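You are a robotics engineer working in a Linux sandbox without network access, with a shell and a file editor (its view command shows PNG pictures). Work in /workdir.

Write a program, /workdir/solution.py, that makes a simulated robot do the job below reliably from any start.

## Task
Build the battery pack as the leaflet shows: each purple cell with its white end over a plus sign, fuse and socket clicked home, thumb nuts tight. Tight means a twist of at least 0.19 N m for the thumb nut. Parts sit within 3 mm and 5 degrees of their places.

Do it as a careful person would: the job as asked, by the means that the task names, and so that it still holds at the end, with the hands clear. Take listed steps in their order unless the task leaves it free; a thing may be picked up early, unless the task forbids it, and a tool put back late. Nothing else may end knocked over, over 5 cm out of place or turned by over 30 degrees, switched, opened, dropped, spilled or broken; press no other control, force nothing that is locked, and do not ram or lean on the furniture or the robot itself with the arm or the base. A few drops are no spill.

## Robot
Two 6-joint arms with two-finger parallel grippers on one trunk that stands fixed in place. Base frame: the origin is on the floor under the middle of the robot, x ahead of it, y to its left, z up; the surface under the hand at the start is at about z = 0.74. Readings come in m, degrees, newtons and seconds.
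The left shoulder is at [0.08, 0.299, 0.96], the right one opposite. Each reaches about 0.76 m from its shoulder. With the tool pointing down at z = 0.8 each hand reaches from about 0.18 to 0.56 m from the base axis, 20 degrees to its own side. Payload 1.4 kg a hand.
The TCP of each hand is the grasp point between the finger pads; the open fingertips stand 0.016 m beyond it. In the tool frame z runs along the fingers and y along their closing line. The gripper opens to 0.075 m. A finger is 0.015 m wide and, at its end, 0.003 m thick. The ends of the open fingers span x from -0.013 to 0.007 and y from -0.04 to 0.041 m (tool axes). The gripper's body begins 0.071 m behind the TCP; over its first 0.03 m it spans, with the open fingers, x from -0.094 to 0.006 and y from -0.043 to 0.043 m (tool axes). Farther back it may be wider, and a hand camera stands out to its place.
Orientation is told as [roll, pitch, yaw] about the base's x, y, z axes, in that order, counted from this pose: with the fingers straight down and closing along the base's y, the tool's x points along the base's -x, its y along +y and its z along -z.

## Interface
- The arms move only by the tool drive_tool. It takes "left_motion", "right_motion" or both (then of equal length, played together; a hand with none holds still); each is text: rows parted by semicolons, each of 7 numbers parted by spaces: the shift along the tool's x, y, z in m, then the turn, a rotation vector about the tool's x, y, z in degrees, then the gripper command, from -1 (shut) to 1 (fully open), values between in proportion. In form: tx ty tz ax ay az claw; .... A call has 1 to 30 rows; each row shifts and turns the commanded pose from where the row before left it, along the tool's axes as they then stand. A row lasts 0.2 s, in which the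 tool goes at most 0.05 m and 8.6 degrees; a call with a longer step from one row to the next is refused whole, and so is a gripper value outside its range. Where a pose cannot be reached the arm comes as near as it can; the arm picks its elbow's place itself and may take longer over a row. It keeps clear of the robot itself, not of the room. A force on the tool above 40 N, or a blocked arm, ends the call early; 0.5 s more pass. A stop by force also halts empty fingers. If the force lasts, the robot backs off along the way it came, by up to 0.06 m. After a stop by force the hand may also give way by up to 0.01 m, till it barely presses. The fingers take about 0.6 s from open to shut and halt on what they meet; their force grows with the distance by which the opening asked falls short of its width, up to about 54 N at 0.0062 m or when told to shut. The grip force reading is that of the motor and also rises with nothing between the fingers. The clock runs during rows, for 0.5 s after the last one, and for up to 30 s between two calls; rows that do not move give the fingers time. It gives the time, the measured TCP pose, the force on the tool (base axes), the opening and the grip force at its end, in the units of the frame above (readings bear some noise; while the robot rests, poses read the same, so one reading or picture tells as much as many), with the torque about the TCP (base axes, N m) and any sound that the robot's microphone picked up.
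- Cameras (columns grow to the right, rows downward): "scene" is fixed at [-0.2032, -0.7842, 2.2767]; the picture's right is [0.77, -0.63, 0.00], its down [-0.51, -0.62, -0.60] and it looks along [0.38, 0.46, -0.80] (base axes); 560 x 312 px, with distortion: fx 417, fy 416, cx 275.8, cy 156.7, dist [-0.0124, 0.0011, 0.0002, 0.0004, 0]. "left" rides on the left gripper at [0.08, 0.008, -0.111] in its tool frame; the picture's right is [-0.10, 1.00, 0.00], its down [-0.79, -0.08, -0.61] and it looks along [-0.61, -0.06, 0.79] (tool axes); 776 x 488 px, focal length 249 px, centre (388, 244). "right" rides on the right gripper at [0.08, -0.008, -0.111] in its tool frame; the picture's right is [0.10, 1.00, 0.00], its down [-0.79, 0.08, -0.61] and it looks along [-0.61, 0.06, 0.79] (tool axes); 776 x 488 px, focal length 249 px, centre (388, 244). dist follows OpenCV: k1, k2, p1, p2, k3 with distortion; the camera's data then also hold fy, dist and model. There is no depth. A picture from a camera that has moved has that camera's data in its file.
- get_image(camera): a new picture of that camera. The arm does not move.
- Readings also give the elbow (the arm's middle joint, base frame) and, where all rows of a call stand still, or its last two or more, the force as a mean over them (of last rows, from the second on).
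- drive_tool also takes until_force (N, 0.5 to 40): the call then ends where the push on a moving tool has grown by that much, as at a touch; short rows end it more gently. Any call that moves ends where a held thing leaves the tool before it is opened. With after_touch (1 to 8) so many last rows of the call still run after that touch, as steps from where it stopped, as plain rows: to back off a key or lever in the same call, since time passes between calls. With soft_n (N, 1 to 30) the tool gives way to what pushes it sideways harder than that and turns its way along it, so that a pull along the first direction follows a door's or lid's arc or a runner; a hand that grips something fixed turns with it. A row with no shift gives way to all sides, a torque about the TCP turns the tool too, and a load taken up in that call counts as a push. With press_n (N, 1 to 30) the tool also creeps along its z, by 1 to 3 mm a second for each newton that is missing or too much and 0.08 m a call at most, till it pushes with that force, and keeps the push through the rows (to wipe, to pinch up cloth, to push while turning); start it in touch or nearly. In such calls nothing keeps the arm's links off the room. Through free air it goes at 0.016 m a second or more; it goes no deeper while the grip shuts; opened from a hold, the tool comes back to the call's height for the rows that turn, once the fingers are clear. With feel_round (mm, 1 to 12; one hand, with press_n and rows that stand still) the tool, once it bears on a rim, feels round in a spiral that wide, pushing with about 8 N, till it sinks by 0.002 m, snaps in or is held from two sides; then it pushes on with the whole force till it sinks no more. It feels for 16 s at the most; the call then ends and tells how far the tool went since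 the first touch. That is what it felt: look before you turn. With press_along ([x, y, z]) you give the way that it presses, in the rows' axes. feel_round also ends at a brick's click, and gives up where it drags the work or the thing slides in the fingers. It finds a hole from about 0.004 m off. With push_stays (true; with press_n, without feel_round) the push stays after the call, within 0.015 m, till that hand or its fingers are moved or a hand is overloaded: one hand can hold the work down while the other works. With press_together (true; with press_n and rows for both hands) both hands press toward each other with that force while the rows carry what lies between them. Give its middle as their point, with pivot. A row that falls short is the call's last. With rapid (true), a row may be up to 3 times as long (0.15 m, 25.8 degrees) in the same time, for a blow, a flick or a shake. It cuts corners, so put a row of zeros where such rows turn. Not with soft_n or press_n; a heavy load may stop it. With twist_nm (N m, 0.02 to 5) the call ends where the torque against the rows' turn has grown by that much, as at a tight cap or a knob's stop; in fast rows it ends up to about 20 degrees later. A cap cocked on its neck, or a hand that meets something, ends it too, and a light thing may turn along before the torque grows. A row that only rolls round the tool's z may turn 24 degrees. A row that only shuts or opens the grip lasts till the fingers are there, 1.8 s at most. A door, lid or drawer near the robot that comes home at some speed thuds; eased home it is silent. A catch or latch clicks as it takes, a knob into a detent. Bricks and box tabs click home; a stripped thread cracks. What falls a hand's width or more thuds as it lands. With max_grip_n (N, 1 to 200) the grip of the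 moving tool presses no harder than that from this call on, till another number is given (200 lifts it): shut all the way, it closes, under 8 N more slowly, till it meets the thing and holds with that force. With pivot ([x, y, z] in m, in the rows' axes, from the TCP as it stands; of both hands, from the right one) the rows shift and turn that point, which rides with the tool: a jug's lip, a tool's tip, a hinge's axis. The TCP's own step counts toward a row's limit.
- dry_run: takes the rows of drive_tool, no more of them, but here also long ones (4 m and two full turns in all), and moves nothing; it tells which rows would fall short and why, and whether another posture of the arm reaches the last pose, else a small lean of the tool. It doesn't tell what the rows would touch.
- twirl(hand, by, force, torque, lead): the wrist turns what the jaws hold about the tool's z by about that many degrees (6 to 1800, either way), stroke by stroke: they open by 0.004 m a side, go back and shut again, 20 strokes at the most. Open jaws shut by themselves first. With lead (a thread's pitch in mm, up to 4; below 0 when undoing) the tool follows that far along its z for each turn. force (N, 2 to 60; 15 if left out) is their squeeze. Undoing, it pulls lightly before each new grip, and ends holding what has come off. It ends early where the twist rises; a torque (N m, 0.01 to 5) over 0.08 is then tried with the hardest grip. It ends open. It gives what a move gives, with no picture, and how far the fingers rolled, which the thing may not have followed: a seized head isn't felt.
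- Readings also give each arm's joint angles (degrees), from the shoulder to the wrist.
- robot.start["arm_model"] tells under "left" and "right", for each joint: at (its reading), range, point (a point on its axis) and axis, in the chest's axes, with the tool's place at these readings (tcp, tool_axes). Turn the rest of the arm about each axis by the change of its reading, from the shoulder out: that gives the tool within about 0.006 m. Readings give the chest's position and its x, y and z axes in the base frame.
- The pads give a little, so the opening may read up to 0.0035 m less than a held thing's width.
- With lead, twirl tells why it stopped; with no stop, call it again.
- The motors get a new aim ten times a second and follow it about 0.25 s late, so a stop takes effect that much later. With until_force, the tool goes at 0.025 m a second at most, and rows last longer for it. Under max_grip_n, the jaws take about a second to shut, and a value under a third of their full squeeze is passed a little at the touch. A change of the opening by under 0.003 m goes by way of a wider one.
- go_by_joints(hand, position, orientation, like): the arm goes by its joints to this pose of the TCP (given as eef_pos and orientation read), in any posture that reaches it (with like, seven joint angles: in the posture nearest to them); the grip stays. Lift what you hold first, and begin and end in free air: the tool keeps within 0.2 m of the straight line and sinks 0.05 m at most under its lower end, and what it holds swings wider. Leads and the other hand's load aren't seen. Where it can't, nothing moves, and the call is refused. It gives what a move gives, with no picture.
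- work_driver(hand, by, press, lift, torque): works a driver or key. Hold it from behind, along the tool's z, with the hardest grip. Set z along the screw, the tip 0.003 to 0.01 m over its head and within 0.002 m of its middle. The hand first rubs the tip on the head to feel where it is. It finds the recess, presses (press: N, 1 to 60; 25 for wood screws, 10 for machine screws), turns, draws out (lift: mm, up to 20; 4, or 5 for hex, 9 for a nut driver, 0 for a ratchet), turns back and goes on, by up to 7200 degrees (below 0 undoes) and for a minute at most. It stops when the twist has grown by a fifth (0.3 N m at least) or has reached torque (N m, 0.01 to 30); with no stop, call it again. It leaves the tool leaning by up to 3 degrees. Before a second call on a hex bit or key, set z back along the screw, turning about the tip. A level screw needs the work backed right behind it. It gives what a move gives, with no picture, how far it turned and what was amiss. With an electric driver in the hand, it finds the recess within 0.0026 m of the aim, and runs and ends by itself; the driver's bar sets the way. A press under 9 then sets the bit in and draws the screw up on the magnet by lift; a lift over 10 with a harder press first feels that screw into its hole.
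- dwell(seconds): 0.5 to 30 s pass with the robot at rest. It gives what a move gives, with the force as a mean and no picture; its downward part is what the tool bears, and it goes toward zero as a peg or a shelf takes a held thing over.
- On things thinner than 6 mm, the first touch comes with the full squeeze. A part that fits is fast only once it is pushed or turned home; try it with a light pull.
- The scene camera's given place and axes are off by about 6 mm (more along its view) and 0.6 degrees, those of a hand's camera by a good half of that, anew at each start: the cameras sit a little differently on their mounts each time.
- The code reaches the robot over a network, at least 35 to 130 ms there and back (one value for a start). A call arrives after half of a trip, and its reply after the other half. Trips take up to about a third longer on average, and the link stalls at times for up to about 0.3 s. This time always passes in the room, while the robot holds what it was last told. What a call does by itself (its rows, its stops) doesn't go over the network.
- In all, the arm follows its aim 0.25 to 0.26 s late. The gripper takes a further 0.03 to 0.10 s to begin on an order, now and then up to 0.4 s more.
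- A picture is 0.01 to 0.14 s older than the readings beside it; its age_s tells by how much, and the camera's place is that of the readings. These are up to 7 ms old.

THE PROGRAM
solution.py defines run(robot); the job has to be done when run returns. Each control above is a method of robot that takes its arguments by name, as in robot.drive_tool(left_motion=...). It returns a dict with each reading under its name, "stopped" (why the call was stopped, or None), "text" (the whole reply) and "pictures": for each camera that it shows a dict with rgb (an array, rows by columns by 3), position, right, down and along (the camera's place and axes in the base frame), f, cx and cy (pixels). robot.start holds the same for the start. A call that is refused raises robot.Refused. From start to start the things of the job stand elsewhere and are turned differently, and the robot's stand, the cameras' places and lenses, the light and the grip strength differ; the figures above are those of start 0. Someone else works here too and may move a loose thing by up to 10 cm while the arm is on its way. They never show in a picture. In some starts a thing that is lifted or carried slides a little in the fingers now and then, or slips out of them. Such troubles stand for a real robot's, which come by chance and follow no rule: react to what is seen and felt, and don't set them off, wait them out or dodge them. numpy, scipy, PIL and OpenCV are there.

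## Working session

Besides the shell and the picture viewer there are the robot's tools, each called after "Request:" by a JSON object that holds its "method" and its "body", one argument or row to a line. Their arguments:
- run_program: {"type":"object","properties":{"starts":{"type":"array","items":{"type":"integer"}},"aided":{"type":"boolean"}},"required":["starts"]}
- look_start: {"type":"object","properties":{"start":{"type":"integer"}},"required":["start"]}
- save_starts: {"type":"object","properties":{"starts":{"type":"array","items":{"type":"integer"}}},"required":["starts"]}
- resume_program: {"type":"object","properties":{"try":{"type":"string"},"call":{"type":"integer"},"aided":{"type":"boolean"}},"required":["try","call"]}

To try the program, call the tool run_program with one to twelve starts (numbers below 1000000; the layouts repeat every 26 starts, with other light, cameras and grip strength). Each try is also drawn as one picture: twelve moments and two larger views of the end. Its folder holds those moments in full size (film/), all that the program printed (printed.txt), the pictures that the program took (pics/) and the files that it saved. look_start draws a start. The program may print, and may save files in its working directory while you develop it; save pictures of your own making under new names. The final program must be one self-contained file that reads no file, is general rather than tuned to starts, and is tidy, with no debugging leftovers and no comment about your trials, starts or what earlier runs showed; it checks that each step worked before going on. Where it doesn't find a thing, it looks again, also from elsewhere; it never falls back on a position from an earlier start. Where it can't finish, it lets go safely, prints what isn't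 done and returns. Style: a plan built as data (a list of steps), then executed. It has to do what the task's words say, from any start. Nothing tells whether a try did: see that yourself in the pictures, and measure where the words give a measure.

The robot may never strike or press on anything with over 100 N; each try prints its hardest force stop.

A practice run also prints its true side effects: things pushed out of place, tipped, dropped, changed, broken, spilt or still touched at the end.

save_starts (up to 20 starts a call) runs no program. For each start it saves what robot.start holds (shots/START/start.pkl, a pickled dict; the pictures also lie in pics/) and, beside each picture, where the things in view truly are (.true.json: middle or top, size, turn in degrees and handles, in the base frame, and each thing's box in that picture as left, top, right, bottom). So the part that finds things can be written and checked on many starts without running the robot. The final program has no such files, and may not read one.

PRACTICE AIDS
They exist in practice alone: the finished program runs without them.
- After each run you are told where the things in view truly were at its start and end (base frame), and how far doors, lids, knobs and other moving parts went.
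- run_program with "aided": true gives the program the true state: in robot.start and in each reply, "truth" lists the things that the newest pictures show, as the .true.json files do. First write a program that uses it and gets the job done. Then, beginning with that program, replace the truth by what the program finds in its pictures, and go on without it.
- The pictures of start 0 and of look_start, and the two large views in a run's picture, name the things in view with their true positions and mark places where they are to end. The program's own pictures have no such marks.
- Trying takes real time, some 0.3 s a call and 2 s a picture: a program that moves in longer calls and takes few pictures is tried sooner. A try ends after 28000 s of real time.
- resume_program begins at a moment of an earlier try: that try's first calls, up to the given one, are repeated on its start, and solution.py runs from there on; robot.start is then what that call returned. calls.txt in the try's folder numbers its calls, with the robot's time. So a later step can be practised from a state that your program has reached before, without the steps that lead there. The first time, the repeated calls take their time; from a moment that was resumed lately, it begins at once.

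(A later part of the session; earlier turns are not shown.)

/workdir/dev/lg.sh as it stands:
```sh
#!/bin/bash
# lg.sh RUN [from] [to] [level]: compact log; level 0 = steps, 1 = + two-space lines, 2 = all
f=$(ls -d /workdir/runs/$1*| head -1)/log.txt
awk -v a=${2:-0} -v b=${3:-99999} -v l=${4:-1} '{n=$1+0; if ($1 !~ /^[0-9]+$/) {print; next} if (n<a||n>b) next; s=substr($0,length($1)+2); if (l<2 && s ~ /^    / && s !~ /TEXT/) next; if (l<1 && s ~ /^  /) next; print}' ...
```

Request:
{"method": "run_program", "body": {
  "starts": [13,17,7,3,14,25],
  "aided": true
}}

```text
start 13: the program ran to its end; ended at 358 s after 169 calls; force stops 0; side effects: none; picture: runs/038_start13/film.png
truly, at the start (base frame, m): battery cell middle [0.329, 0.195, 0.753], turned -92.0 degrees; battery cell middle [0.328, 0.153, 0.753], turned -92.0 degrees; battery cell middle [0.326, 0.111, 0.753], turned -92.0 degrees; battery cell middle [0.348, -0.001, 0.749], turned -174.0 degrees; battery cell middle [0.25, 0.198, 0.753], turned -92.0 degrees; battery cell middle [0.248, 0.156, 0.753], turned -92.0 degrees; battery cell middle [0.246, 0.114, 0.753], turned -92.0 degrees; battery cell middle [0.245, 0.072, 0.753], turned -92.0 degrees; contact plate middle [0.443, 0.105, 0.761], turned -76.0 degrees; contact plate middle [0.485, 0.115, 0.761], turned -76.0 degrees; control board middle [0.519, -0.451, 0.754], turned -149.0 degrees; hold-down bar middle [0.246, -0.485, 0.747], turned -73.0 degrees; pack lid middle [0.239, -0.164, 0.759], turned 74.0 degrees; fuse middle [0.472, -0.522, 0.762], turned -85.0 degrees; output socket middle [0.478, -0.577, 0.762], turned -85.0 degrees; thumb nut middle [0.413, -0.367, 0.748], turned -23.0 degrees
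truly, at the end (base frame, m): battery cell middle [0.329, 0.195, 0.753], turned -92.0 degrees; battery cell middle [0.328, 0.153, 0.753], turned -92.0 degrees; battery cell middle [0.326, 0.111, 0.753], turned -92.0 degrees; battery cell middle [0.348, -0.001, 0.749], turned -174.0 degrees; battery cell middle [0.25, 0.198, 0.753], turned -92.0 degrees; battery cell middle [0.248, 0.156, 0.753], turned -92.0 degrees; battery cell middle [0.246, 0.114, 0.753], turned -92.0 degrees; battery cell middle [0.245, 0.072, 0.753], turned -92.0 degrees; contact plate middle [0.443, 0.105, 0.761], turned -76.0 degrees; contact plate middle [0.485, 0.115, 0.761], turned -76.0 degrees; control board middle [0.519, -0.451, 0.754], turned -149.0 degrees; hold-down bar middle [0.246, -0.485, 0.747], turned -73.0 degrees; pack lid middle [0.239, -0.164, 0.759], turned 74.0 degrees; fuse middle [0.395, -0.257, 0.767], turned -90.0 degrees; output socket middle [0.478, -0.577, 0.762], turned -85.0 degrees; thumb nut middle [0.413, -0.367, 0.748], turned -23.0 degrees
fuse: the right arm was stopped on its way: PRACTICE DROP
done

start 17: the program ran to its end; ended at 680 s after 274 calls; force stops 0; side effects: none; picture: runs/038_start17/film.png
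truly, at the start (base frame, m): battery cell middle [0.43, 0.396, 0.753], turned -92.0 degrees; battery cell middle [0.429, 0.354, 0.753], turned -92.0 degrees; battery cell middle [0.428, 0.312, 0.753], turned -92.0 degrees; battery cell middle [0.614, 0.006, 0.749], turned 83.0 degrees; battery cell middle [0.35, 0.398, 0.753], turned -92.0 degrees; battery cell middle [0.349, 0.356, 0.753], turned -92.0 degrees; battery cell middle [0.348, 0.314, 0.753], turned -92.0 degrees; battery cell middle [0.347, 0.272, 0.753], turned -92.0 degrees; contact plate middle [0.526, 0.326, 0.761], turned -96.0 degrees; contact plate middle [0.569, 0.321, 0.761], turned -96.0 degrees; control board middle [0.378, -0.357, 0.764], turned -18.0 degrees; hold-down bar middle [0.357, -0.267, 0.747], turned 101.0 degrees; pack lid middle [0.362, 0.011, 0.759], turned -90.0 degrees; fuse middle [0.566, -0.286, 0.762], turned -87.0 degrees; output socket middle [0.514, -0.204, 0.762], turned -144.0 degrees; thumb nut middle [0.437, -0.047, 0.747], turned 6.0 degrees
truly, at the end (base frame, m): battery cell middle [0.614, 0.006, 0.749], turned 83.0 degrees; contact plate middle [0.526, 0.326, 0.761], turned -96.0 degrees; contact plate middle [0.569, 0.321, 0.761], turned -96.0 degrees; control board middle [0.378, -0.357, 0.764], turned -18.0 degrees; hold-down bar middle [0.357, -0.267, 0.747], turned 101.0 degrees; pack lid middle [0.362, 0.011, 0.759], turned -90.0 degrees; fuse middle [0.411, -0.181, 0.744], turned -163.0 degrees; output socket middle [0.514, -0.204, 0.762], turned -144.0 degrees; thumb nut middle [0.437, -0.047, 0.747], turned 6.0 degrees; thumb nut middle [0.509, -0.249, 0.753], turned 171.0 degrees; thumb nut middle [0.487, -0.372, 0.753], turned -115.0 degrees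; thumb nut middle [0.726, -0.338, 0.747], turned -145.0 degrees; black test lead middle [0.358, -0.507, 0.742]; cell cradle middle [0.388, 0.334, 0.743], turned -92.0 degrees; blue test lead middle [0.358, -0.65, 0.742]; black plug middle [0.476, -0.451, 0.746], turned -90.0 degrees
fuse: the right arm was stopped on its way: PRACTICE DROP
fuse: the fuse can't be reached
fuse: the fuse does not go in
STUCK the fuse could not be put in
done

start 7: the program ran to its end; ended at 641 s after 282 calls; force stops 2, the hardest at 43 N; side effects: none; picture: runs/038_start7/film.png
truly, at the start (base frame, m): battery cell middle [0.408, 0.227, 0.753], turned 89.0 degrees; battery cell middle [0.382, 0.186, 0.753], turned -92.0 degrees; battery cell middle [0.38, 0.144, 0.753], turned -92.0 degrees; battery cell middle [0.379, 0.102, 0.753], turned -92.0 degrees; battery cell middle [0.214, 0.241, 0.749], turned -167.0 degrees; battery cell middle [0.302, 0.188, 0.753], turned -92.0 degrees; battery cell middle [0.3, 0.146, 0.753], turned -92.0 degrees; battery cell middle [0.299, 0.104, 0.753], turned -92.0 degrees; contact plate middle [0.493, 0.174, 0.761], turned -100.0 degrees; contact plate middle [0.537, 0.167, 0.761], turned -100.0 degrees; control board middle [0.575, -0.526, 0.75], turned 125.0 degrees; hold-down bar middle [0.274, -0.416, 0.747], turned 81.0 degrees; pack lid middle [0.332, -0.112, 0.759], turned -90.0 degrees; fuse middle [0.475, -0.486, 0.75], turned 95.0 degrees; output socket middle [0.61, -0.609, 0.756], turned -57.0 degrees; thumb nut middle [0.44, -0.316, 0.748], turned 19.0 degrees
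truly, at the end (base frame, m): battery cell middle [0.408, 0.227, 0.753], turned 89.0 degrees; battery cell middle [0.382, 0.186, 0.753], turned -92.0 degrees; battery cell middle [0.38, 0.144, 0.753], turned -92.0 degrees; battery cell middle [0.379, 0.102, 0.753], turned -92.0 degrees; battery cell middle [0.214, 0.241, 0.749], turned -167.0 degrees; contact plate middle [0.493, 0.174, 0.761], turned -100.0 degrees; contact plate middle [0.537, 0.167, 0.761], turned -100.0 degrees; control board middle [0.575, -0.526, 0.75], turned 125.0 degrees; hold-down bar middle [0.274, -0.416, 0.747], turned 81.0 degrees; pack lid middle [0.332, -0.112, 0.759], turned -90.0 degrees; fuse middle [0.447, -0.207, 0.774], turned -90.0 degrees; output socket middle [0.61, -0.609, 0.756], turned -57.0 degrees; thumb nut middle [0.44, -0.316, 0.748], turned 19.0 degrees; thumb nut middle [0.447, -0.399, 0.753], turned -78.0 degrees; thumb nut middle [0.421, -0.486, 0.753], turned 89.0 degrees; thumb nut middle [0.432, -0.555, 0.753], turned 136.0 degrees
fuse: the right arm was stopped on its way: PRACTICE DROP
fuse: the fuse does not sit in its place
fuse: the fuse is not to be found
STUCK the fuse could not be put in
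done

start 3: the program ran to its end; ended at 361 s after 142 calls; force stops 0; side effects: none; picture: runs/038_start3/film.png
truly, at the start (base frame, m): battery cell middle [0.376, 0.351, 0.753], turned -87.0 degrees; battery cell middle [0.378, 0.309, 0.753], turned -87.0 degrees; battery cell middle [0.381, 0.267, 0.753], turned -87.0 degrees; battery cell middle [0.416, 0.195, 0.753], turned 7.0 degrees; battery cell middle [0.242, 0.368, 0.753], turned 55.0 degrees; battery cell middle [0.299, 0.305, 0.753], turned -87.0 degrees; battery cell middle [0.301, 0.263, 0.753], turned -87.0 degrees; battery cell middle [0.303, 0.221, 0.753], turned -87.0 degrees; contact plate middle [0.508, 0.275, 0.761], turned -92.0 degrees; contact plate middle [0.552, 0.274, 0.761], turned -92.0 degrees; control board middle [0.319, -0.403, 0.764], turned 111.0 degrees; hold-down bar middle [0.308, -0.349, 0.747], turned -78.0 degrees; pack lid middle [0.308, -0.058, 0.759], turned -79.0 degrees; fuse middle [0.465, -0.318, 0.75], turned -116.0 degrees; output socket middle [0.496, -0.38, 0.762], turned 0.0 degrees; thumb nut middle [0.437, -0.226, 0.747], turned -175.0 degrees
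truly, at the end (base frame, m): battery cell middle [0.376, 0.351, 0.753], turned -87.0 degrees; battery cell middle [0.378, 0.309, 0.753], turned -87.0 degrees; battery cell middle [0.381, 0.267, 0.753], turned -87.0 degrees; battery cell middle [0.416, 0.195, 0.753], turned 7.0 degrees; battery cell middle [0.242, 0.368, 0.753], turned 55.0 degrees; battery cell middle [0.303, 0.221, 0.753], turned -87.0 degrees; contact plate middle [0.508, 0.275, 0.761], turned -92.0 degrees; contact plate middle [0.552, 0.274, 0.761], turned -92.0 degrees; control board middle [0.319, -0.403, 0.764], turned 111.0 degrees; hold-down bar middle [0.308, -0.349, 0.747], turned -78.0 degrees; pack lid middle [0.307, 0.022, 0.759], turned -81.0 degrees; fuse middle [0.462, -0.141, 0.763], turned -168.0 degrees; output socket middle [0.496, -0.38, 0.762], turned 0.0 degrees; thumb nut middle [0.437, -0.226, 0.747], turned -175.0 degrees; thumb nut middle [0.61, -0.372, 0.747], turned -141.0 degrees; thumb nut middle [0.544, -0.414, 0.751], turned 25.0 degrees
fuse: the right arm was stopped on its way: PRACTICE DROP
fuse: the fingers don't get round the fuse
fuse: the fuse can't be reached
STUCK the fuse could not be put in
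done

start 14: the program ran to its end; ended at 256 s after 128 calls; force stops 0; side effects: none; picture: runs/038_start14/film.png
truly, at the start (base frame, m): battery cell middle [0.439, 0.206, 0.753], turned -84.0 degrees; battery cell middle [0.443, 0.164, 0.753], turned -84.0 degrees; battery cell middle [0.448, 0.122, 0.753], turned -84.0 degrees; battery cell middle [0.452, 0.08, 0.753], turned -84.0 degrees; battery cell middle [0.333, 0.289, 0.749], turned -73.0 degrees; battery cell middle [0.364, 0.156, 0.753], turned -84.0 degrees; battery cell middle [0.368, 0.114, 0.753], turned -84.0 degrees; battery cell middle [0.372, 0.072, 0.753], turned -84.0 degrees; contact plate middle [0.604, 0.144, 0.761], turned -53.0 degrees; contact plate middle [0.64, 0.17, 0.761], turned -53.0 degrees; control board middle [0.385, -0.362, 0.758], turned -147.0 degrees; hold-down bar middle [0.418, -0.432, 0.747], turned -92.0 degrees; pack lid middle [0.395, -0.153, 0.759], turned -95.0 degrees; fuse middle [0.713, -0.526, 0.744], turned 46.0 degrees; output socket middle [0.534, -0.34, 0.762], turned -68.0 degrees; thumb nut middle [0.593, -0.414, 0.754], turned 105.0 degrees
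truly, at the end (base frame, m): battery cell middle [0.439, 0.206, 0.753], turned -84.0 degrees; battery cell middle [0.443, 0.164, 0.753], turned -84.0 degrees; battery cell middle [0.448, 0.122, 0.753], turned -84.0 degrees; battery cell middle [0.452, 0.08, 0.753], turned -84.0 degrees; battery cell middle [0.333, 0.289, 0.749], turned -73.0 degrees; battery cell middle [0.364, 0.156, 0.753], turned -84.0 degrees; battery cell middle [0.368, 0.114, 0.753], turned -84.0 degrees; battery cell middle [0.372, 0.072, 0.753], turned -84.0 degrees; contact plate middle [0.604, 0.144, 0.761], turned -53.0 degrees; control board middle [0.385, -0.362, 0.758], turned -147.0 degrees; hold-down bar middle [0.418, -0.432, 0.747], turned -92.0 degrees; pack lid middle [0.395, -0.153, 0.759], turned -95.0 degrees; fuse middle [0.513, -0.32, 0.747], turned 90.0 degrees; output socket middle [0.534, -0.34, 0.762], turned -68.0 degrees; thumb nut middle [0.593, -0.414, 0.754], turned 105.0 degrees; thumb nut middle [0.505, -0.46, 0.753], turned 152.0 degrees
fuse: the fuse can't be reached
fuse: the fuse can't be reached
fuse: the right arm was stopped on its way: PRACTICE DROP
STUCK the fuse could not be put in
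done

start 25: the program ran to its end; ended at 268 s after 128 calls; force stops 0; side effects: none; picture: runs/038_start25/film.png
truly, at the start (base frame, m): battery cell middle [0.455, 0.212, 0.753], turned -7.0 degrees; battery cell middle [0.443, 0.14, 0.753], turned -96.0 degrees; battery cell middle [0.439, 0.099, 0.753], turned -96.0 degrees; battery cell middle [0.443, 0.019, 0.752], turned -1.0 degrees; battery cell middle [0.275, 0.177, 0.749], turned 36.0 degrees; battery cell middle [0.364, 0.149, 0.753], turned -96.0 degrees; battery cell middle [0.36, 0.107, 0.753], turned -96.0 degrees; battery cell middle [0.355, 0.065, 0.753], turned -96.0 degrees; contact plate middle [0.559, 0.119, 0.761], turned -64.0 degrees; contact plate middle [0.598, 0.139, 0.761], turned -64.0 degrees; control board middle [0.339, -0.534, 0.76], turned 65.0 degrees; hold-down bar middle [0.343, -0.453, 0.747], turned -77.0 degrees; pack lid middle [0.337, -0.153, 0.759], turned -93.0 degrees; fuse middle [0.662, -0.574, 0.744], turned -27.0 degrees; output socket middle [0.511, -0.623, 0.748], turned -165.0 degrees; thumb nut middle [0.489, -0.564, 0.753], turned -172.0 degrees
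truly, at the end (base frame, m): battery cell middle [0.443, 0.14, 0.753], turned -96.0 degrees; battery cell middle [0.439, 0.099, 0.753], turned -96.0 degrees; battery cell middle [0.443, 0.019, 0.752], turned -1.0 degrees; battery cell middle [0.275, 0.177, 0.749], turned 36.0 degrees; battery cell middle [0.364, 0.149, 0.753], turned -96.0 degrees; battery cell middle [0.36, 0.107, 0.753], turned -96.0 degrees; battery cell middle [0.355, 0.065, 0.753], turned -96.0 degrees; contact plate middle [0.559, 0.119, 0.761], turned -64.0 degrees; contact plate middle [0.598, 0.139, 0.761], turned -64.0 degrees; control board middle [0.339, -0.534, 0.76], turned 65.0 degrees; hold-down bar middle [0.343, -0.453, 0.747], turned -77.0 degrees; pack lid middle [0.337, -0.153, 0.759], turned -93.0 degrees; fuse middle [0.67, -0.501, 0.755], turned -141.0 degrees; output socket middle [0.511, -0.623, 0.748], turned -165.0 degrees; thumb nut middle [0.489, -0.564, 0.753], turned -172.0 degrees; thumb nut middle [0.442, -0.475, 0.753], turned 93.0 degrees
fuse: the fuse can't be reached
fuse: the fuse can't be reached
fuse: the right arm was stopped on its way: PRACTICE DROP
STUCK the fuse could not be put in
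done
```

```bash
cd /workdir/dev; for s in 13 17 7; do echo "=== $s"; W=170 ./lg.sh 038_start$s 0 9999 1 | head -90; done
```

```text
=== 13
87 H [414.5 -192.7 2 ] -1.14 [(16, 1.4, 0.75), (19, 1.15, 0.64)]
87 found 24 hou0.00 mat0.65 tra0.64 lid0.74 bar0.71 cel0.84 cel0.84 cel0.82 cel0.80 nut0.80 cel0.79 cel0.78 cel0.78 nut0.77 cel0.76 nut0.76 nut0.76 red0.68 soc0.64 blu0.5
87 marks [[0.8700000047683716, 0.949999988079071, 0.029999999329447746, 0.009999999776482582, 0.949999988079071, 0.949999988079071, 0.0, 0.07000000029802322], [0.05000000
87 plus [1 1 -1 -1 1 1 -1 -1]
87 BIAS fuse [0 2 0]
87 BIAS socket [-2.4 -0.6 0 ]
87 BIAS board [1.9 -1.6 0 ]
87 BIAS thumb nut 1 [2.1 1.4 0 ]
87 BIAS thumb nut 2 [0.7 -2.4 0 ]
87 BIAS thumb nut 3 [-0.7 2.4 0 ]
87 BIAS thumb nut 4 [-1.7 1.8 0 ]
87 ===== fuse t 205 cpu 57
94 match fuse 0.57 -> [0.55, 0.27, 0.56, 0.56, 0.56, 0.23, 0.27, 0.22, 0.12, 0.56] [-0.8 0.5 2 -0.8 1.6 177.3]
94 plan first 0.07 last 0.37 direct 0.38
94 move fuse [461 -534 24] right w 8.40 open 22.40 skew 0 cost 0.00 joints [-25 65 36 79 1 -32] direct
105 DROPPED fuse at [469 -441 108] housing [414 -193 2]
105 TROUBLE the right arm was stopped on its way: PRACTICE DROP
118 match fuse 0.00 -> [0.82] [-2.8 -51.3 12.8 -1.5 39.5 -170.8]
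125 match fuse 0.82 -> [0.8] [0.1 -0.7 -1.7 1.4 -0.3 0.3]
125 plan first 0.14 last 0.37 direct 3.00
125 move fuse [466 -494 15] right w 26.20 open 40.20 skew 0 cost 0.40 joints [-18 45 77 47 24 63] direct
136 line-up 2.31 0.35 release [0 0 4 0 0 -0] 34.20
139 line-up 0.66 1.03 release [0 0 4 0 0 -0] 34.20
146 TEXT None | ['the right tool went since the first touch: [-0.0022, 0.001, 0.0]']
147 inserted 2.68 4.00 [-2.1 4.1 -2 -1.9 -2.4 0.6]
147 beside [-2.1 4.1 -2 ] [0 -2.5 0 ]
152 line-up 2.23 0.64 release [0 0 4 0 0 -0] 34.20
155 line-up 0.86 0.37 release [0 0 4 0 0 -0] 34.20
163 TEXT stop r3r: it sank and bears again, or is held from two sides| ['the right tool went since the first touch: [-0.0001, -0.0003, -0.0051]', 'heard: snap', 'stopped 
167 seat 0.57 0.54 miss 3.14 1.42 [-1.2 -2.8 1.4 0.5 0 0.1]
167 truth (([395., -257., 27]), -90.0, 0) seat [390.8 -264.2 27 ]
169 ===== end t 343 cpu 78
169 mem 256
=== 17
87 H [521.7 26.1 2 ] 0.96 [(17, 1.21, 0.69), (17, 1.09, 0.79)]
87 found 24 hou0.00 mat0.69 tra0.56 lid0.69 bar0.58 nut0.97 nut0.87 soc0.84 cel0.78 cel0.77 cel0.76 cel0.76 cel0.75 cel0.72 boa0.71 nut0.70 cel0.70 cel0.70 fus0.68 red0.6
87 marks [[0.8199999928474426, 0.8999999761581421, 0.009999999776482582, 0.03999999910593033, 0.949999988079071, 0.949999988079071, 0.14000000059604645, 0.209999993443489
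87 plus [1 1 -1 -1 1 1 -1 -1]
87 BIAS fuse [0 2 0]
87 BIAS socket [0.7 -2.4 0 ]
87 BIAS board [-1.9 -1.6 0 ]
87 BIAS thumb nut 1 [-2.5 0.4 0 ]
87 BIAS thumb nut 2 [-1.9 1.6 0 ]
87 BIAS thumb nut 3 [-2.5 -0.1 0 ]
87 BIAS thumb nut 4 [2.3 1.1 0 ]
87 ===== fuse t 206 cpu 47
95 match fuse 0.68 -> [0.62, 0.6, 0.09, 0.6, 0.5, 0.05, 0.08, 0.02, 0.2, 0.13] [-0.5 0.9 0.3 -0.6 0.1 0.2]
95 plan first 0.07 last 0.47 direct 0.53
95 move fuse [574 -278 23] right w 8.40 open 22.40 skew 0 cost 0.05 joints [2 61 42 64 2 -0] direct
106 DROPPED fuse at [510 -75 100] housing [522 26 2]
106 TROUBLE the right arm was stopped on its way: PRACTICE DROP
119 match fuse 0.00 -> [0.0, 0.63, 0.34, 0.63, 0.34, 0.35, 0.62, 0.59, 0.59] [26.4 2 20.9 59.3 82.2 82.2]
125 match fuse 0.63 -> [0.58, 0.0, 0.53, 0.41, 0.34, 0.23, 0.34, 0.28, 0.57, 0.57] [-0.2 1.9 -1.5 0 0 0 ]
125 plan first inf last 0.47 direct inf
125 touch right 0.00 [30 65 36 77 0 -98]
134 dragged [-2.3 -1.4 -1.5 -2.6 -0.9 -0.8 -12.7 -12 -11.7 -0.9 2 -0.7] [27.3 -1.9 0.5] [-0.2 2.5 1 ]
135 TROUBLE the fuse can't be reached
142 match fuse 0.58 -> [0.25, 0.0, 0.35, 0.77] [-8.2 -3.4 -11.2 116.9 19.5 117 ]
142 plan first 5.34 last 0.47 direct inf
142 relay 29.74 then right 4.61 usable 19
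142 move fuse [548 -76 12] right w 26.20 open 31.20 skew 0.00 cost 4.31 joints [26 56 56 48 9 26] [425 -175 4]
158 plan first 3.19 last 0.47 direct 22.66
158 move fuse [425 -175 4] right w 26.20 open 40.20 skew 0 cost 6.88 joints [30 28 136 -29 27 27] direct
169 line-up 0.90 2.30 release [0 0 6 0 0 0] 28.80
177 TEXT None | ['the right tool went since the first touch: [-0.0049, 0.002, 0.0018]']
178 inserted 9.85 6.00 [-3.9 -0.4 3.4 0 -1.9 0.6]
178 inserted 9.85 6.00 [-3.9 -0.4 3.4 0 -1.9 0.6]
183 line-up 1.41 0.72 release [0 0 6 0 0 0] 28.80
188 line-up 1.21 0.22 release [0 0 6 0 0 0] 28.80
215 TEXT None | ['the right tool went since the first touch: [0.0006, -0.0005, -0.0003]']
216 inserted 10.05 6.00 [4.8 1.3 3.9 1.7 -0.2 1.9]
216 inserted 10.05 6.00 [4.8 1.3 3.9 1.7 -0.2 1.9]
221 line-up 1.49 1.48 release [0 0 6 0 0 0] 28.80
226 line-up 1.41 0.97 release [0 0 6 0 0 0] 28.80
230 TEXT stop r3r: it sank and bears again, or is held from two sides| ['the right tool went since the first touch: [0.0009, -0.0023, 0.0049]', 'stopped in row 3 (right h
231 inserted 13.67 6.00 [1.2 -2.6 7.2 4.3 -0.5 3.3]
231 inserted 13.67 6.00 [1.2 -2.6 7.2 4.3 -0.5 3.3]
236 line-up 0.86 0.28 release [0 0 6 0 0 0] 28.80
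263 TEXT None | ['the right tool went since the first touch: [-0.0009, -0.0022, -0.0002]']
264 inserted 10.57 6.00 [2.4 1.2 4.3 0.9 0.9 4 ]
264 inserted 10.57 6.00 [2.4 1.2 4.3 0.9 0.9 4 ]
265 TROUBLE the fuse does not go in
273 STUCK the fuse could not be put in
273 truth (([411., -181., 4]), -163.0, 90) seat [500.7 -46.2 27 ]
274 ===== end t 589 cpu 128
274 mem 446
=== 7
87 H [468.7 -130.8 2 ] 0.41 [(18, 1.16, 0.77), (18, 0.98, 0.75)]
87 found 24 hou0.00 mat0.69 tra0.50 lid0.71 bar0.62 nut0.91 fus0.89 cel0.88 cel0.83 cel0.82 cel0.82 cel0.81 cel0.81 nut0.81 nut0.81 cel0.79 nut0.77 cel0.72 red0.71 boa0.7
87 marks [[0.7799999713897705, 0.949999988079071, 0.0, 0.0, 0.9200000166893005, 0.9200000166893005, 0.0, 0.019999999552965164], [0.07999999821186066, 0.0, 0.8600000143051
87 plus [1 1 -1 -1 1 1 -1 -1]
87 BIAS fuse [0 2 0]
87 BIAS socket [0.5 2.4 0 ]
87 BIAS board [-0.7 2.4 0 ]
87 BIAS thumb nut 1 [-2.4 -0.7 0 ]
87 BIAS thumb nut 2 [-2.2 -1.1 0 ]
87 BIAS thumb nut 3 [-1.3 -2.1 0 ]
87 BIAS thumb nut 4 [2.4 0.8 0 ]
87 ===== fuse t 183 cpu 46
94 match fuse 0.89 -> [0.76] [0.6 0.1 -1.1 0 0 0.5]
94 plan first 1.20 last 0.37 direct 24.93
94 relay 16.20 then right 4.57 usable 121
94 move fuse [477 -485 10] right w 26.20 open 40.20 skew 0 cost 0.41 joints [-33 64 43 76 -8 50] [340 -480 4]
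105 DROPPED fuse at [408 -498 54] housing [469 -131 2]
105 TROUBLE the right arm was stopped on its way: PRACTICE DROP
118 match fuse 0.00 -> [0.75] [19.6 -8.9 19.1 54 -4.6 -7.9]
124 match fuse 0.75 -> [0.82] [-0.7 0.6 -0.7 2.3 0.9 1.5]
124 plan first 0.32 last 0.37 direct inf
124 relay 19.39 then right 5.65 usable 306
124 move fuse [427 -506 23] right w 26.20 open 40.20 skew 0 cost 1.71 joints [-44 66 46 83 -21 49] [385 -670 4]
138 plan first 0.78 last 0.37 direct 11.87
138 move fuse [385 -670 4] right w 26.20 open 40.20 skew 0 cost 5.59 joints [-64 70 37 82 -49 -108] direct
150 line-up 1.05 0.80 release [0 0 6 0 0 -0] 34.20
158 TEXT None | ['the right tool went since the first touch: [-0.0012, 0.0021, 0.001]']
159 inserted 8.71 6.00 [-2.1 -0.1 1.9 -1.7 2.9 -2.7]
161 inserted 9.09 6.00 [-1.6 -0.3 2 -2.3 4 -2.6]
162 stop r8r: the force on the tool passed its limit at 43 N (the readings are from after the stop)
163 inserted 10.61 6.00 [-0.1 0.2 3 -3.3 5.9 -1.9]
168 line-up 2.07 0.32 release [0 0 6 0 0 -0] 34.20
173 line-up 0.21 0.19 release [0 0 6 0 0 -0] 34.20
194 TEXT None | ['the right tool went since the first touch: [0.0012, -0.0007, -0.0012]']
195 inserted 4.21 6.00 [0.5 -1.7 -2 1.5 0.6 1.2]
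197 inserted 4.69 6.00 [0.7 -1.7 -1.4 -0.3 0.2 1.3]
198 stop r8r: the force on the tool passed its limit at 42 N (the readings are from after the stop)
199 inserted 4.91 6.00 [0.8 -1.6 -1.4 -0.7 1.4 1.3]
202 seat 0.49 0.67 miss 2.11 6.47 [0.1 -1.7 6 -1 1.7 0.5]
209 seat 0.39 0.47 miss 2.42 3.37 [0.2 -0.8 2.4 -5.9 2 0.3]
209 match fuse 0.39 -> [0.28, 0.29, 0.0, 0.29, 0.23, 0.31, 0.26, 0.34, 0.15, 0.26] [9.8 1.3 12.2 102.5 -77.5 -79.3]
209 seat 0.34 miss 2.12 4.91 [0.8 -1.6 4.6 -0.7 1.4 1.3]
209 TROUBLE the fuse does not sit in its place
219 match fuse 0.34 -> [0.0, 0.0, 0.35, 0.33, 0.34, 0.33, 0.35, 0.25, 0.3, 0.14] [8.9 -2.8 11.7 93.9 -70.7 -79.4]
225 match fuse 0.35 -> [0.33, 0.27, 0.25, 0.33, 0.34, 0.28, 0.26, 0.43, 0.36, 0.13] [-10.8 8.7 5.7 59.2 83.8 68.5]
274 match fuse 0.43 -> [0.28, 0.0, 0.39, 0.32, 0.26, 0.38, 0.34, 0.41, 0.24, 0.26] [13.2 -7.4 -6.8 77 62.6 -53.9]
281 match fuse 0.41 -> [0.28, 0.21, 0.0, 0.27, 0.25, 0.29, 0.26, 0.23, 0.0, 0.26] [-10.7 -6.5 2.4 -50.4 88.6 -68.8]
281 TROUBLE the fuse is not to be found
281 STUCK the fuse could not be put in
281 truth (([447., -207., 34]), -90.0, 4) seat [447 -203 27]
282 ===== end t 588 cpu 177
282 mem 434
```

```bash
cd /workdir/dev; cat src/j_plan.py
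```

```text
from i_survey import *  # dev

# ---------------------------------------------------------------- choosing grasps

TAKING_MARGINS = (7.0, 4.5, 2.5)
LEAVING_MARGINS = (4.0, 2.2, 1.3)
REGRASP_COST = 3.5
SQUEEZE_COST = 10.0
THIN = 6.0
LIFT, HOVER = 45.0, 30.0
# The fingers point down by at least this share of their length.
STEEPEST = 0.45
HAND_OUTPOSTS = np.vstack([grid((-5.5, 5.5), 0, TIP), grid(-98, (-45, 45), -54), grid(99, (-20, 20), -100)])
Grasps = collections.namedtuple("Grasps", "tools widths costs")


class Crowded(Trouble):
    """A thing can't be taken where it lies."""


def spread(a, b, points):
    """How far the points get apart at most, in two poses: along the bench, and in height."""
    apart = apply(a, points) - apply(b, points)
    return np.hypot(apart[:, 0], apart[:, 1]).max(), np.abs(apart[:, 2]).max()


def same_way_round(kind, at, like):
    """The pose, with a round thing turned about its axis to be most like the other pose."""
    if kind.spin is None:
        return at
    options = at @ turn(kind.spin, np.arange(0, 360, 0.5))
    return options[(options * like)[:, :3, :3].sum((1, 2)).argmax()]


@functools.lru_cache(maxsize=None)
def grasps_of(kind):
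    """The ways to hold a kind of thing: tool poses in its frame, each with the width held and a cost."""
    tilts = np.arange(0, 360, 5 if kind.size.max() < 40 else 7.5)
    corner = 4 * np.minimum(np.abs(np.sin(np.radians(tilts))), np.abs(np.cos(np.radians(tilts))))
    tools, widths, costs = [], [], []
    for (axis, width, depth, points, cost), sign, shallow in itertools.product(kind.holds, (1, -1), (0, 1.7)):
        y, z = sign * axis, np.roll(axis, 1)
        facing = pose(axes=np.array([np.cross(y, z), y, z]).T) @ turn(Y, tilts)
        facing[:, :3, 3] = facing[:, :3, 2] * (depth - shallow - corner - TIP)[:, None]
        hand = np.vstack([hand_points(width + 4)[::3, :3], grid(0, (-width / 2 - 3, width / 2 + 3), np.arange(-20, TIP, 2.5))])
        for point in points:
            own = shift(*point) @ facing
            inside = (hand @ own[:, :3, :3].transpose(0, 2, 1) + own[:, None, :3, 3]).reshape(-1, 3)
            own = own[kind.body.distance(inside).reshape(len(own), -1).min(1) > 1]
            off_middle = np.linalg.norm(point) / (0.3 * kind.size.max() + 10)
            tools.append(own)
            widths += [width] * len(own)
            costs += [0.5 * shallow + off_middle ** 2 + cost] * len(own)
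    return Grasps(np.concatenate(tools), np.array(widths), np.array(costs))


@functools.lru_cache(maxsize=None)
def lying_grasps(kind):
    """For each way that a thing can lie: which grasps keep the hand clear of the bench."""
    grasps = grasps_of(kind)
    tools = kind.all_rests[:, None] @ grasps.tools
    clear = tools[..., 2, 2] < -STEEPEST
    for width in set(grasps.widths):
        points, some = hand_points(width + 2 * TAKING_MARGINS[-1]), grasps.widths == width
        clear[:, some] &= (tools[:, some, 2, :3] @ points[:, :3].T + tools[:, some, 2, 3:] - points[:, 3]).min(-1) > 0.2
    return clear


@functools.lru_cache(maxsize=None)
def fingertip_grasps():
    """The ways to put the lowest edge of the shut fingertips on the origin."""
    turns = grid(range(-180, 180, 10), (0, 10, 20, 30, 40, 50, 56, 62), (0, -60, 60))
    tools = np.array([tool_pose((0, 0, 0), yaw, forward) @ turn(Z, roll) for yaw, forward, roll in turns])
    tools = np.array([tool @ shift(*np.clip(8 * tool[2, :2], -1, 1) * (5.5, 2.7), -TIP) for tool in tools])
    return Grasps(tools, np.zeros(len(tools)), np.abs(turns[:, 2]) / 60)


def away(tool):
    """The way up, per mm of height, that keeps each finger in its own plane and leads away from the stand."""
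    body = apply(tool, HAND_HULL)
    nearest = body[body[:, 2] < STAND_TOP, 0].min(initial=tool[0, 3] - 20)
    way = Z + X * np.clip((STAND_X + 30 - nearest) / 40, 0, 0.9)
    way -= tool[:3, 1] * (way @ tool[:3, 1])
    return way / max(way[2], 0.8 * np.linalg.norm(way))


def effort(scene, arm, tools):
    """What it costs to work with the tool there, and to see it; infinite where the arm can't, or can't lift from there."""
    def beyond(value, scale):
        return (np.maximum(value, 0) / scale) ** 2

    costs = np.full(tools.shape[:-2], np.inf, np.float32)
    lowest = (tools[..., 2, :3] @ HAND_OUTPOSTS.T).min(-1) + tools[..., 2, 3]
    possible = (tools[..., 2, 2] < -STEEPEST) & (lowest > 0.5)
    joints = arm.joints_for(tools[possible])
    reached = arm.model.slack(joints) > 2.5
    possible[possible], joints = reached, joints[reached]
    tools = tools[possible]
    room = np.minimum(arm.model.slack(joints), arm.model.slack(arm.joints_for(shift(z=LIFT) @ tools)) + 4)
    tilt = np.degrees(np.arccos(np.minimum(-tools[:, 2, 2], 1)))
    eyes, tips = (tools @ arm.mount)[:, :3, 3], (tools @ shift(z=TIP))[:, :3, 3]
    by_stand, near = np.full(len(tools), np.inf), tips[:, 0] < STAND_X + 150
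    by_stand[near] = stand_room(arm, joints[near])
    cost = (beyond(32 - joints[:, 2], 11) + beyond(14 - room, 9) + beyond(tilt, 45) + beyond(14 - by_stand, 6)
            + beyond(0.5 - unit(eyes - tips)[:, 2], 0.25) + np.minimum(beyond(behind_stand(eyes + 30 * Z, tips) + 10, 12), 12)
            + np.minimum(beyond(12 - scene.wrist_room(arm, joints), 8), 25))
    costs[possible] = np.where((room > 2.5) & (by_stand > 1), cost, np.inf)
    return costs


def crowding(room):
    return np.where(room > 0.2, (np.maximum(3 - room, 0) / 1.6) ** 2, np.inf)


class Station:
    """Poses in which a thing may be taken or left, and the cost of that by arm, pose and grasp.

    Till it has been checked, a cost counts only what is in the way of the fingers' corners.
    The things in `skip` aren't in the way, and all others are `leeway` mm farther off than they seem.
    `care` tells how much an awkward posture counts."""

    def __init__(self, scene, arms, grasps, poses, costs, margins, skip=(), usable=None, leeway=0.0, care=1.0):
        self.scene, self.grasps, self.poses, self.margins = scene, grasps, np.array(poses), margins
        self.skip, self.leeway, self.checked = skip, leeway, {}
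        self.costs = np.full((len(arms), len(poses), len(grasps.costs)), np.inf, np.float32)
        for a, arm in enumerate(arms):
            chosen = np.arange(len(grasps.costs)) if usable is None else np.flatnonzero(usable[a])
            for p in np.array_split(np.arange(len(poses)), len(poses) * len(chosen) // 50000 + 1):
                tools = self.poses[p, None] @ grasps.tools[chosen]
                self.costs[a][np.ix_(p, chosen)] = care * effort(scene, arm, tools) + np.array(costs)[p, None]
        self.crowding = np.zeros(self.costs.shape[1:], np.float32)
        for width in set(grasps.widths) if usable is None else ():
            p, g = np.nonzero(np.isfinite(self.costs).any(0) & (grasps.widths == width))
            corners = hand_points(width + 2 * margins[-1])[-FINGER_CORNERS:]
            room = scene.clearance(self.poses[p] @ grasps.tools[g], corners, skip, 3) + leeway
            self.crowding[p, g] = np.where(room > -2, np.minimum(crowding(room), SQUEEZE_COST), np.inf)
        self.costs += self.crowding
        self.least = self.costs.min(1)

    def tightness(self, tool, width):
        """The cost of the things that crowd the hand at a grasp, and the opening at which it is least.

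        At the worst, the hand makes do with less room than it should have."""
        frames = np.array([shift(*height * away(tool)) @ tool for height in (0, 7, 16, 30)])
        widest, best = self.margins[0], (np.inf, width + 2 * self.margins[-1])
        for margin in np.minimum(self.margins, (FULL_GAP - width) / 2):
            points = hand_points(width + 2 * margin)
            room = self.scene.clearance(frames, points, self.skip, 4).min() + self.leeway
            best = min(best, (float(crowding(room)) + (widest - margin) ** 2 / widest / 4, width + 2 * margin))
            if room > 3 or room < -8:
                return best
        if best[0] == np.inf and room > -5:
            room = self.scene.clearance(frames, points * (1, 1, 1, 0.3), self.skip, 4).min() + self.leeway
            return SQUEEZE_COST + float(crowding(room)), width + 2 * margin
        return best

    def check(self, p, g):
        """Counts in what crowds the hand. Tells whether that was new."""
        if (p, g) in self.checked:
            return False
        cost, self.checked[p, g] = self.tightness(self.poses[p] @ self.grasps.tools[g], self.grasps.widths[g])
        self.costs[:, p, g] += max(cost - self.crowding[p, g], 0) if cost < np.inf else cost
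        self.least[:, g] = self.costs[:, :, g].min(1)
        return True

    def check_best(self, a, g):
        """Checks poses till the best one for that arm and grasp is known. Tells whether anything was new."""
        fresh = False
        while np.isfinite(self.least[a, g]) and self.check(self.costs[a, :, g].argmin(), g):
            fresh = True
        return fresh


def cheapest(costs):
    return np.unravel_index(costs.argmin(), costs.shape)


def best_grasp(*stations, among=True):
    """The least cost of a grasp that suits all the stations, with its arm and number."""
    while True:
        costs = np.where(among, sum(station.least for station in stations) + stations[0].grasps.costs, np.inf)
        a, g = cheapest(costs)
        if costs[a, g] == np.inf or not any(station.check_best(a, g) for station in stations):
            return costs[a, g], a, g


def set_down(scene, thing):
    """A thing's pose, moved onto the ground if it is seen a little above or in it."""
    kind = thing.kind
    gap = apply(thing.pose, kind.body.corners)[:, 2].min() - scene.ground(thing.place)
    lowered = shift(z=-max(gap, -4)) @ thing.pose
    if gap < 0 or gap < 5.5 and lies_level(thing) and (gap < 2.5 or all(
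            other.distance(apply(lowered, kind.skin[:, :3])).min() > -1 for other in scene.things if other is not thing)):
        return lowered
    return thing.pose


def lies_on(scene, upper, lower):
    """Whether a thing may lie or lean on another one that is near it."""
    def propped(thing):
        gap = apply(thing.pose, thing.kind.body.corners)[:, 2].min() - scene.ground(thing.place)
        return gap > 8 or not lies_level(thing, 0.09)

    return propped(upper) and (upper.place[2] > lower.place[2] + 4 or not propped(lower))


class Source(Station):
    """The ways to take a thing. Fingers that close on it askew turn it on the bench, or tip a plate.

    A grasp costs more if the thing would be hidden from the camera; after a failure, if it is like those tried."""

    def __init__(self, scene, arms, thing):
        kind, self.thing, self.eye = thing.kind, thing, arms[0].mount[:3, 3]
        thing.pose = set_down(scene, thing)
        hemmed_in = any(other.kind in (CASE, TRAY) and other.distance([thing.place * [1, 1, 0] + 3 * Z])[0] < 2
                        for other in scene.things)
        if kind in PLATES:
            angles = np.arange(-35, 36, 7)
            skewed = thing.pose @ shift(z=12) @ turn(Y, angles) @ shift(z=-12)
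        else:
            angles = np.zeros(1) if kind is NUT or hemmed_in or kind.size.max() > 100 else np.arange(-24, 25, 12)
            skewed = shift(*thing.place) @ turn(Z, angles) @ shift(*-thing.place) @ thing.pose
        spins = np.array([UPRIGHT]) if kind.spin is None else kind.twins
        self.skews = np.repeat(angles, len(spins))
        super().__init__(scene, arms, grasps_of(kind), (skewed[:, None] @ spins).reshape(-1, 4, 4),
                         (self.skews / 10) ** 2 + np.abs(self.skews) / 10, TAKING_MARGINS, [thing])
        if kind in PLATES:
            self.costs[:, np.outer(self.skews != 0, self.grasps.widths > THIN)] = np.inf
        if thing.failures:
            self.costs += thing.failures * np.random.default_rng(thing.failures).random(len(self.grasps.costs))
            for tool in thing.tried:
                likeness = np.einsum("pij,gjk,ik->pg", self.poses[:, :3, :3], self.grasps.tools[:, :3, :3], tool[:3, :3])
                self.costs += 1.5 * np.maximum(likeness - 2, 0)
        self.least = self.costs.min(1)

    def tightness(self, tool, width):
        cost, opening = super().tightness(tool, width)
        sight = np.linspace(apply(tool, (0, 0, TIP - 8)), apply(tool, self.eye) + HOVER * away(tool), 60)[4:]
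        return cost + 4 * (self.scene.clearance(UPRIGHT, np.c_[sight, np.zeros(56)], [self.thing], 2)[0] < 1), opening

    def check(self, p, g):
        self.skip = () if self.skews[p] else [self.thing]
        return super().check(p, g)


class Target(Station):
    """The ways to leave a thing in its seat. A grasp costs more if it suits none of the better ways in."""

    def __init__(self, scene, arms, grasps, seat, skip, leeway=0.0):
        super().__init__(scene, arms, grasps, *seat.options(), LEAVING_MARGINS, skip, None, leeway, 2.0 if seat.push else 1.0)
        self.seat = seat
        if len(seat.ways) > 1:
            starts = np.array([[seat.stops(at, way[:1])[0] for at in self.poses] for way in seat.ways])
            handicaps = np.array([[seat.handicap(way)] for way in seat.ways])
            for arm, costs in zip(arms, self.costs):
                p, g = np.nonzero(np.isfinite(costs))
                efforts = effort(scene, arm, starts[:, p] @ grasps.tools[g]) / 2
                efforts[-1] = np.minimum(efforts[-1], 10)
                costs[p, g] += (efforts + handicaps).min(0)
            self.least = self.costs.min(1)


class Move:
    """An arm takes a thing and leaves it: in its seat or, if that can't be done with one grasp, at a spare place."""

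    def __init__(self, arms, source, a, g, spare=None):
        p = source.costs[a, :, g].argmin()
        self.arm, self.thing, self.spare = arms[a], source.thing, spare
        self.grasp, self.width, self.opening = source.grasps.tools[g], source.grasps.widths[g], source.checked[p, g]
        self.turned, self.askew = inv(self.thing.pose) @ source.poses[p], source.skews[p] != 0
        log("  move", self.thing.kind.name, self.thing.place.round(), self.arm.side, "w", self.width, "open", self.opening, "skew", source.skews[p], "cost", source.least[a, g], "joints", self.arm.joints_for(source.poses[p] @ self.grasp).round(), "direct" if spare is None else spare[:3, 3].round())  # dev


def spare_places(scene, thing, now, near, count=800):
    """Poses on bare bench, clear of all things, in which the thing can be left; and their costs.

    In most it lies at rest. In some it is tipped, much as it is now or nearly upright, and will tumble over."""
    kind, random = thing.kind, np.random.default_rng(len(scene.things) + int(thing.place[0]))
    cells = np.argwhere(scene.bare > 16) * scene.area.step + scene.area.low
    cells = cells[(cells[:, 0] < 600) & (np.linalg.norm(cells - near[:2], axis=1) < 450)]
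    tips = turn(np.eye(3)[kind.size.argmax()], np.array([-22, 22]))
    ways, others = np.r_[kind.all_rests, now @ tips, tips @ tips, [now]], len(kind.all_rests) - 1
    ways[:, :2, 3], ways[:, 2, 3] = 0, -(ways[:, 2, :3] @ kind.body.corners.T).min(1)
    chosen = random.choice(len(ways), 6 * count, p=unit(np.r_[3.0, np.ones(others), np.full(4, 0.6), 0.9]) ** 2)
    poses = turn(Z, random.uniform(0, 360, len(chosen))) @ ways[chosen]
    poses[:, :2, 3] += random.choice(np.vstack([cells, thing.place[:2]]), len(chosen))
    corners = np.c_[grid(*kind.body.bounds.T), np.zeros(8)]
    skin = np.vstack([corners, kind.skin[::len(kind.skin) // 25 + 1]])
    world = skin[:, :3] @ poses[:, :3, :3].transpose(0, 2, 1) + poses[:, None, :3, 3]
    good = np.flatnonzero(scene.bare[scene.area.cells(world)].min(1) > 8)
    for other in scene.things:
        if other is not thing:
            good = good[other.distance(world[good].reshape(-1, 3)).reshape(-1, len(skin)).min(1) > 16]
    good = good[:count]
    costs = np.r_[0, np.full(others, 2.5), 15, 15, 25, 25, 18][chosen[good]]
    return poses[good], costs + np.linalg.norm(poses[good, :2, 3] - near[:2], axis=1) / 500


def plan_relay(scene, arms, source, target, limit):
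    """A move to a spare place from which the thing gets on to the target, if there is one that costs less than the limit.

    Where no place leads there, one that turns the thing the right way up will do."""
    thing, grasps, seat = source.thing, source.grasps, target and target.seat
    poses, costs = spare_places(scene, thing, thing.pose, (thing.place + seat.place) / 2 if seat else thing.place)
    usable = source.least + grasps.costs < best_grasp(source)[0] + 1
    for station, lying in itertools.product(filter(None, (source, target)), lying_grasps(thing.kind)):
        least = np.where(lying, station.least + grasps.costs, np.inf)
        usable |= least < least.min() + 5
    if not (len(poses) and usable.any()):
        return None
    spare, some = Station(scene, arms, grasps, poses, costs, TAKING_MARGINS, [thing], usable), np.flatnonzero(usable.any(0))
    tipped = np.linalg.norm(poses[:, 2, :3] - (seat.pose if seat else thing.kind.rests[0])[2, :3], axis=1)
    while True:
        there = spare.costs[..., some] + (source.least + grasps.costs)[:, None, some]
        onward = spare.costs[..., some] + ((target.least if seat else 0 * usable) + grasps.costs)[:, None, some]
        costs = there.min((0, 2)) + np.minimum(onward.min((0, 2)), 40 + 20 * tipped) + REGRASP_COST
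        p = costs.argmin()
        if costs[p] >= limit:
            return None
        (a1, g1), (a2, g2) = ((a, some[g]) for a, g in (cheapest(there[:, p]), cheapest(onward[:, p])))
        goes_on = seat and np.isfinite(onward[a2, p].min())
        if not (source.check_best(a1, g1) or spare.check(p, g1)
                or goes_on and (target.check_best(a2, g2) or spare.check(p, g2))):
            log("  relay", costs[p], "then", arms[a2].side, spare.costs[a2, p, g2], "usable", len(some))  # dev
            return Move(arms, source, a1, g1, poses[p])


def plan_perch(scene, arms, source, housing):
    """A plate that lies flat can't be taken by its edge. This move lays it across the walls, where fingers get under it."""
    kind, grasps = source.thing.kind, source.grasps
    poses = [housing @ shift(x, -95, 32.3) @ turn(Z, yaw) @ turn(Y, 90) for x in (-25, 25) for yaw in (80, 100, 260, 280)]
    costs = [best_grasp(Source(scene, arms, Thing(kind, at)), among=grasps.widths < THIN)[0] for at in poses]
    perch = Station(scene, arms, grasps, np.concatenate(np.array(poses)[:, None] @ kind.twins),
                    np.repeat(costs, len(kind.twins)), LEAVING_MARGINS, [source.thing], leeway=0.7)
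    cost, a, g = best_grasp(source, perch)
    log("  perch", cost, np.round(costs, 1).tolist())  # dev
    return cost < np.inf and Move(arms, source, a, g, perch.poses[perch.costs[a, :, g].argmin()])


def plan_move(scene, arms, things, seat=None):
    """The next move that takes one of the things toward the seat; without a seat, one out of the way."""
    kind, sources, direct = things[0].kind, [], (np.inf,)
    target = seat and Target(scene, arms, grasps_of(kind), seat, things)
    last = best_grasp(target)[0] if seat else 0.0
    if last == np.inf:
        raise Trouble("no hand can leave the %s in its place" % kind.name)
    for thing in things:
        sources.append(Source(scene, arms, thing))
        if seat:
            direct = min(direct, (*best_grasp(sources[-1], target), sources[-1]), key=lambda option: option[0])
        if direct[0] < last + 1.5:
            break
    first, source = min(((best_grasp(source)[0], source) for source in sources), key=lambda option: option[0])
    log("  plan first", first, "last", last, "direct", direct[0])  # dev
    if first == np.inf:
        raise Crowded("no hand can take the %s" % kind.name)
    flat = seat and kind in PLATES and best_grasp(source, among=source.grasps.widths < THIN)[0] == np.inf
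    relay = (flat and plan_perch(scene, arms, source, seat.housing)
             or direct[0] > first + last + REGRASP_COST and plan_relay(scene, arms, source, target, direct[0]))
    if not relay and direct[0] == np.inf:
        raise Trouble("no grasp takes the %s to its place" % kind.name)
    return relay or Move(arms, direct[3], *direct[1:3])


class Seat:
    """Where a part belongs, and how it gets there.

    entry: the height over the seat from which it can touch the housing. throat: the height below which nothing
    can hold it up any more. drops: where it may be let go, as (y, z) from the seat. leans: the angles by which
    its far side may then be up, about the pivot. ways: each lists stops on the way in, as (x, y, z, degrees
    about x, degrees about y) from the seat; some lie beyond a wall, which then guides the part.
    jam: how far short of its last stop it may be held up. wiggles: how widely it is then moved round, try by try.
    righting: the height at which it is pushed upright, if it would stay leaning.
    push: the force with which it is felt in; without one it is lowered. snaps: it has to click home.
    slim: it can slide off beside its holder, along y. thread: how far it is then screwed down."""

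    def __init__(self, housing, name, kind, place, yaw=0.0, entry=15.0, throat=5.0, drops=((0, 0),), leans=(0,),
                 pivot=(0, 0, 0), ways=(), jam=4.5, wiggles=(3.5, 5.5), righting=0.0, push=0.0,
                 snaps=False, slim=False, thread=0.0):
        self.name, self.kind, self.pose = name, kind, housing @ shift(*place) @ turn(Z, yaw)
        self.housing, self.place, self.axes = housing, self.pose[:3, 3], housing[:3, :3]
        self.entry, self.throat, self.drops, self.leans, self.pivot = entry, throat, drops, leans, np.array(pivot, float)
        self.ways, self.failed = (*ways, ((0, 0, entry + 5, 0, 0), (0, 0, 0, 0, 0))), []
        self.jam, self.wiggles, self.righting = jam, wiggles, righting
        self.push, self.snaps, self.slim, self.thread = push, snaps, slim, thread

    def handicap(self, way):
        """A way costs more each time that it has failed. The last one, straight down, is a makeshift."""
        return 4.0 * self.failed.count(way) + 7.0 * (way is self.ways[-1])

    @property
    def lenience(self):
        """After failures, a part that is lowered may seem so much higher than it should; the pictures may be off."""
        return 0.0 if self.push else 1.5 * min(len(self.failed), 2)

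    def options(self):
        """The poses in which the part may be let go, and their costs."""
        poses, costs = [], []
        for (aside, drop), lean in itertools.product(self.drops, self.leans):
            leaning = shift(*self.pivot) @ turn(Y, -lean) @ shift(*-self.pivot)
            poses.append(shift(*self.axes @ (0, aside, drop)) @ self.pose @ leaning @ self.kind.twins)
            costs += [abs(aside) / 4 + drop / 5 + (lean / 6) ** 2] * len(self.kind.twins)
        return np.concatenate(poses), costs

    def stops(self, release, way):
        """The part's poses on a way in, for one pose to let it go in. A way that has failed swings wider."""
        above, swing = release[2, 3] - self.place[2], 1.45 if way in self.failed else 1.0
        return np.array([nudged(release, np.r_[self.axes @ (swing * x, swing * y, max(z - above, 0)), self.axes[:, :2] @ np.radians(tips)])
                         for x, y, z, *tips in way])

    def home(self, at):
        """The seat's pose that is most like a pose of the part."""
        options = self.pose @ self.kind.twins
        return same_way_round(self.kind, options[np.linalg.norm(rotvec(options @ inv(at)), axis=1).argmin()], at)

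    def miss(self, at):
        """How far a pose of the part is from the seat at most: along the bench, and in height."""
        return spread(at, self.home(at), self.kind.body.corners)

    def holds(self, at):
        sideways, height = self.miss(at)
        return sideways < 5.5 and height < min(self.throat - 1, 2.6 + self.kind.size.max() / 65)
```

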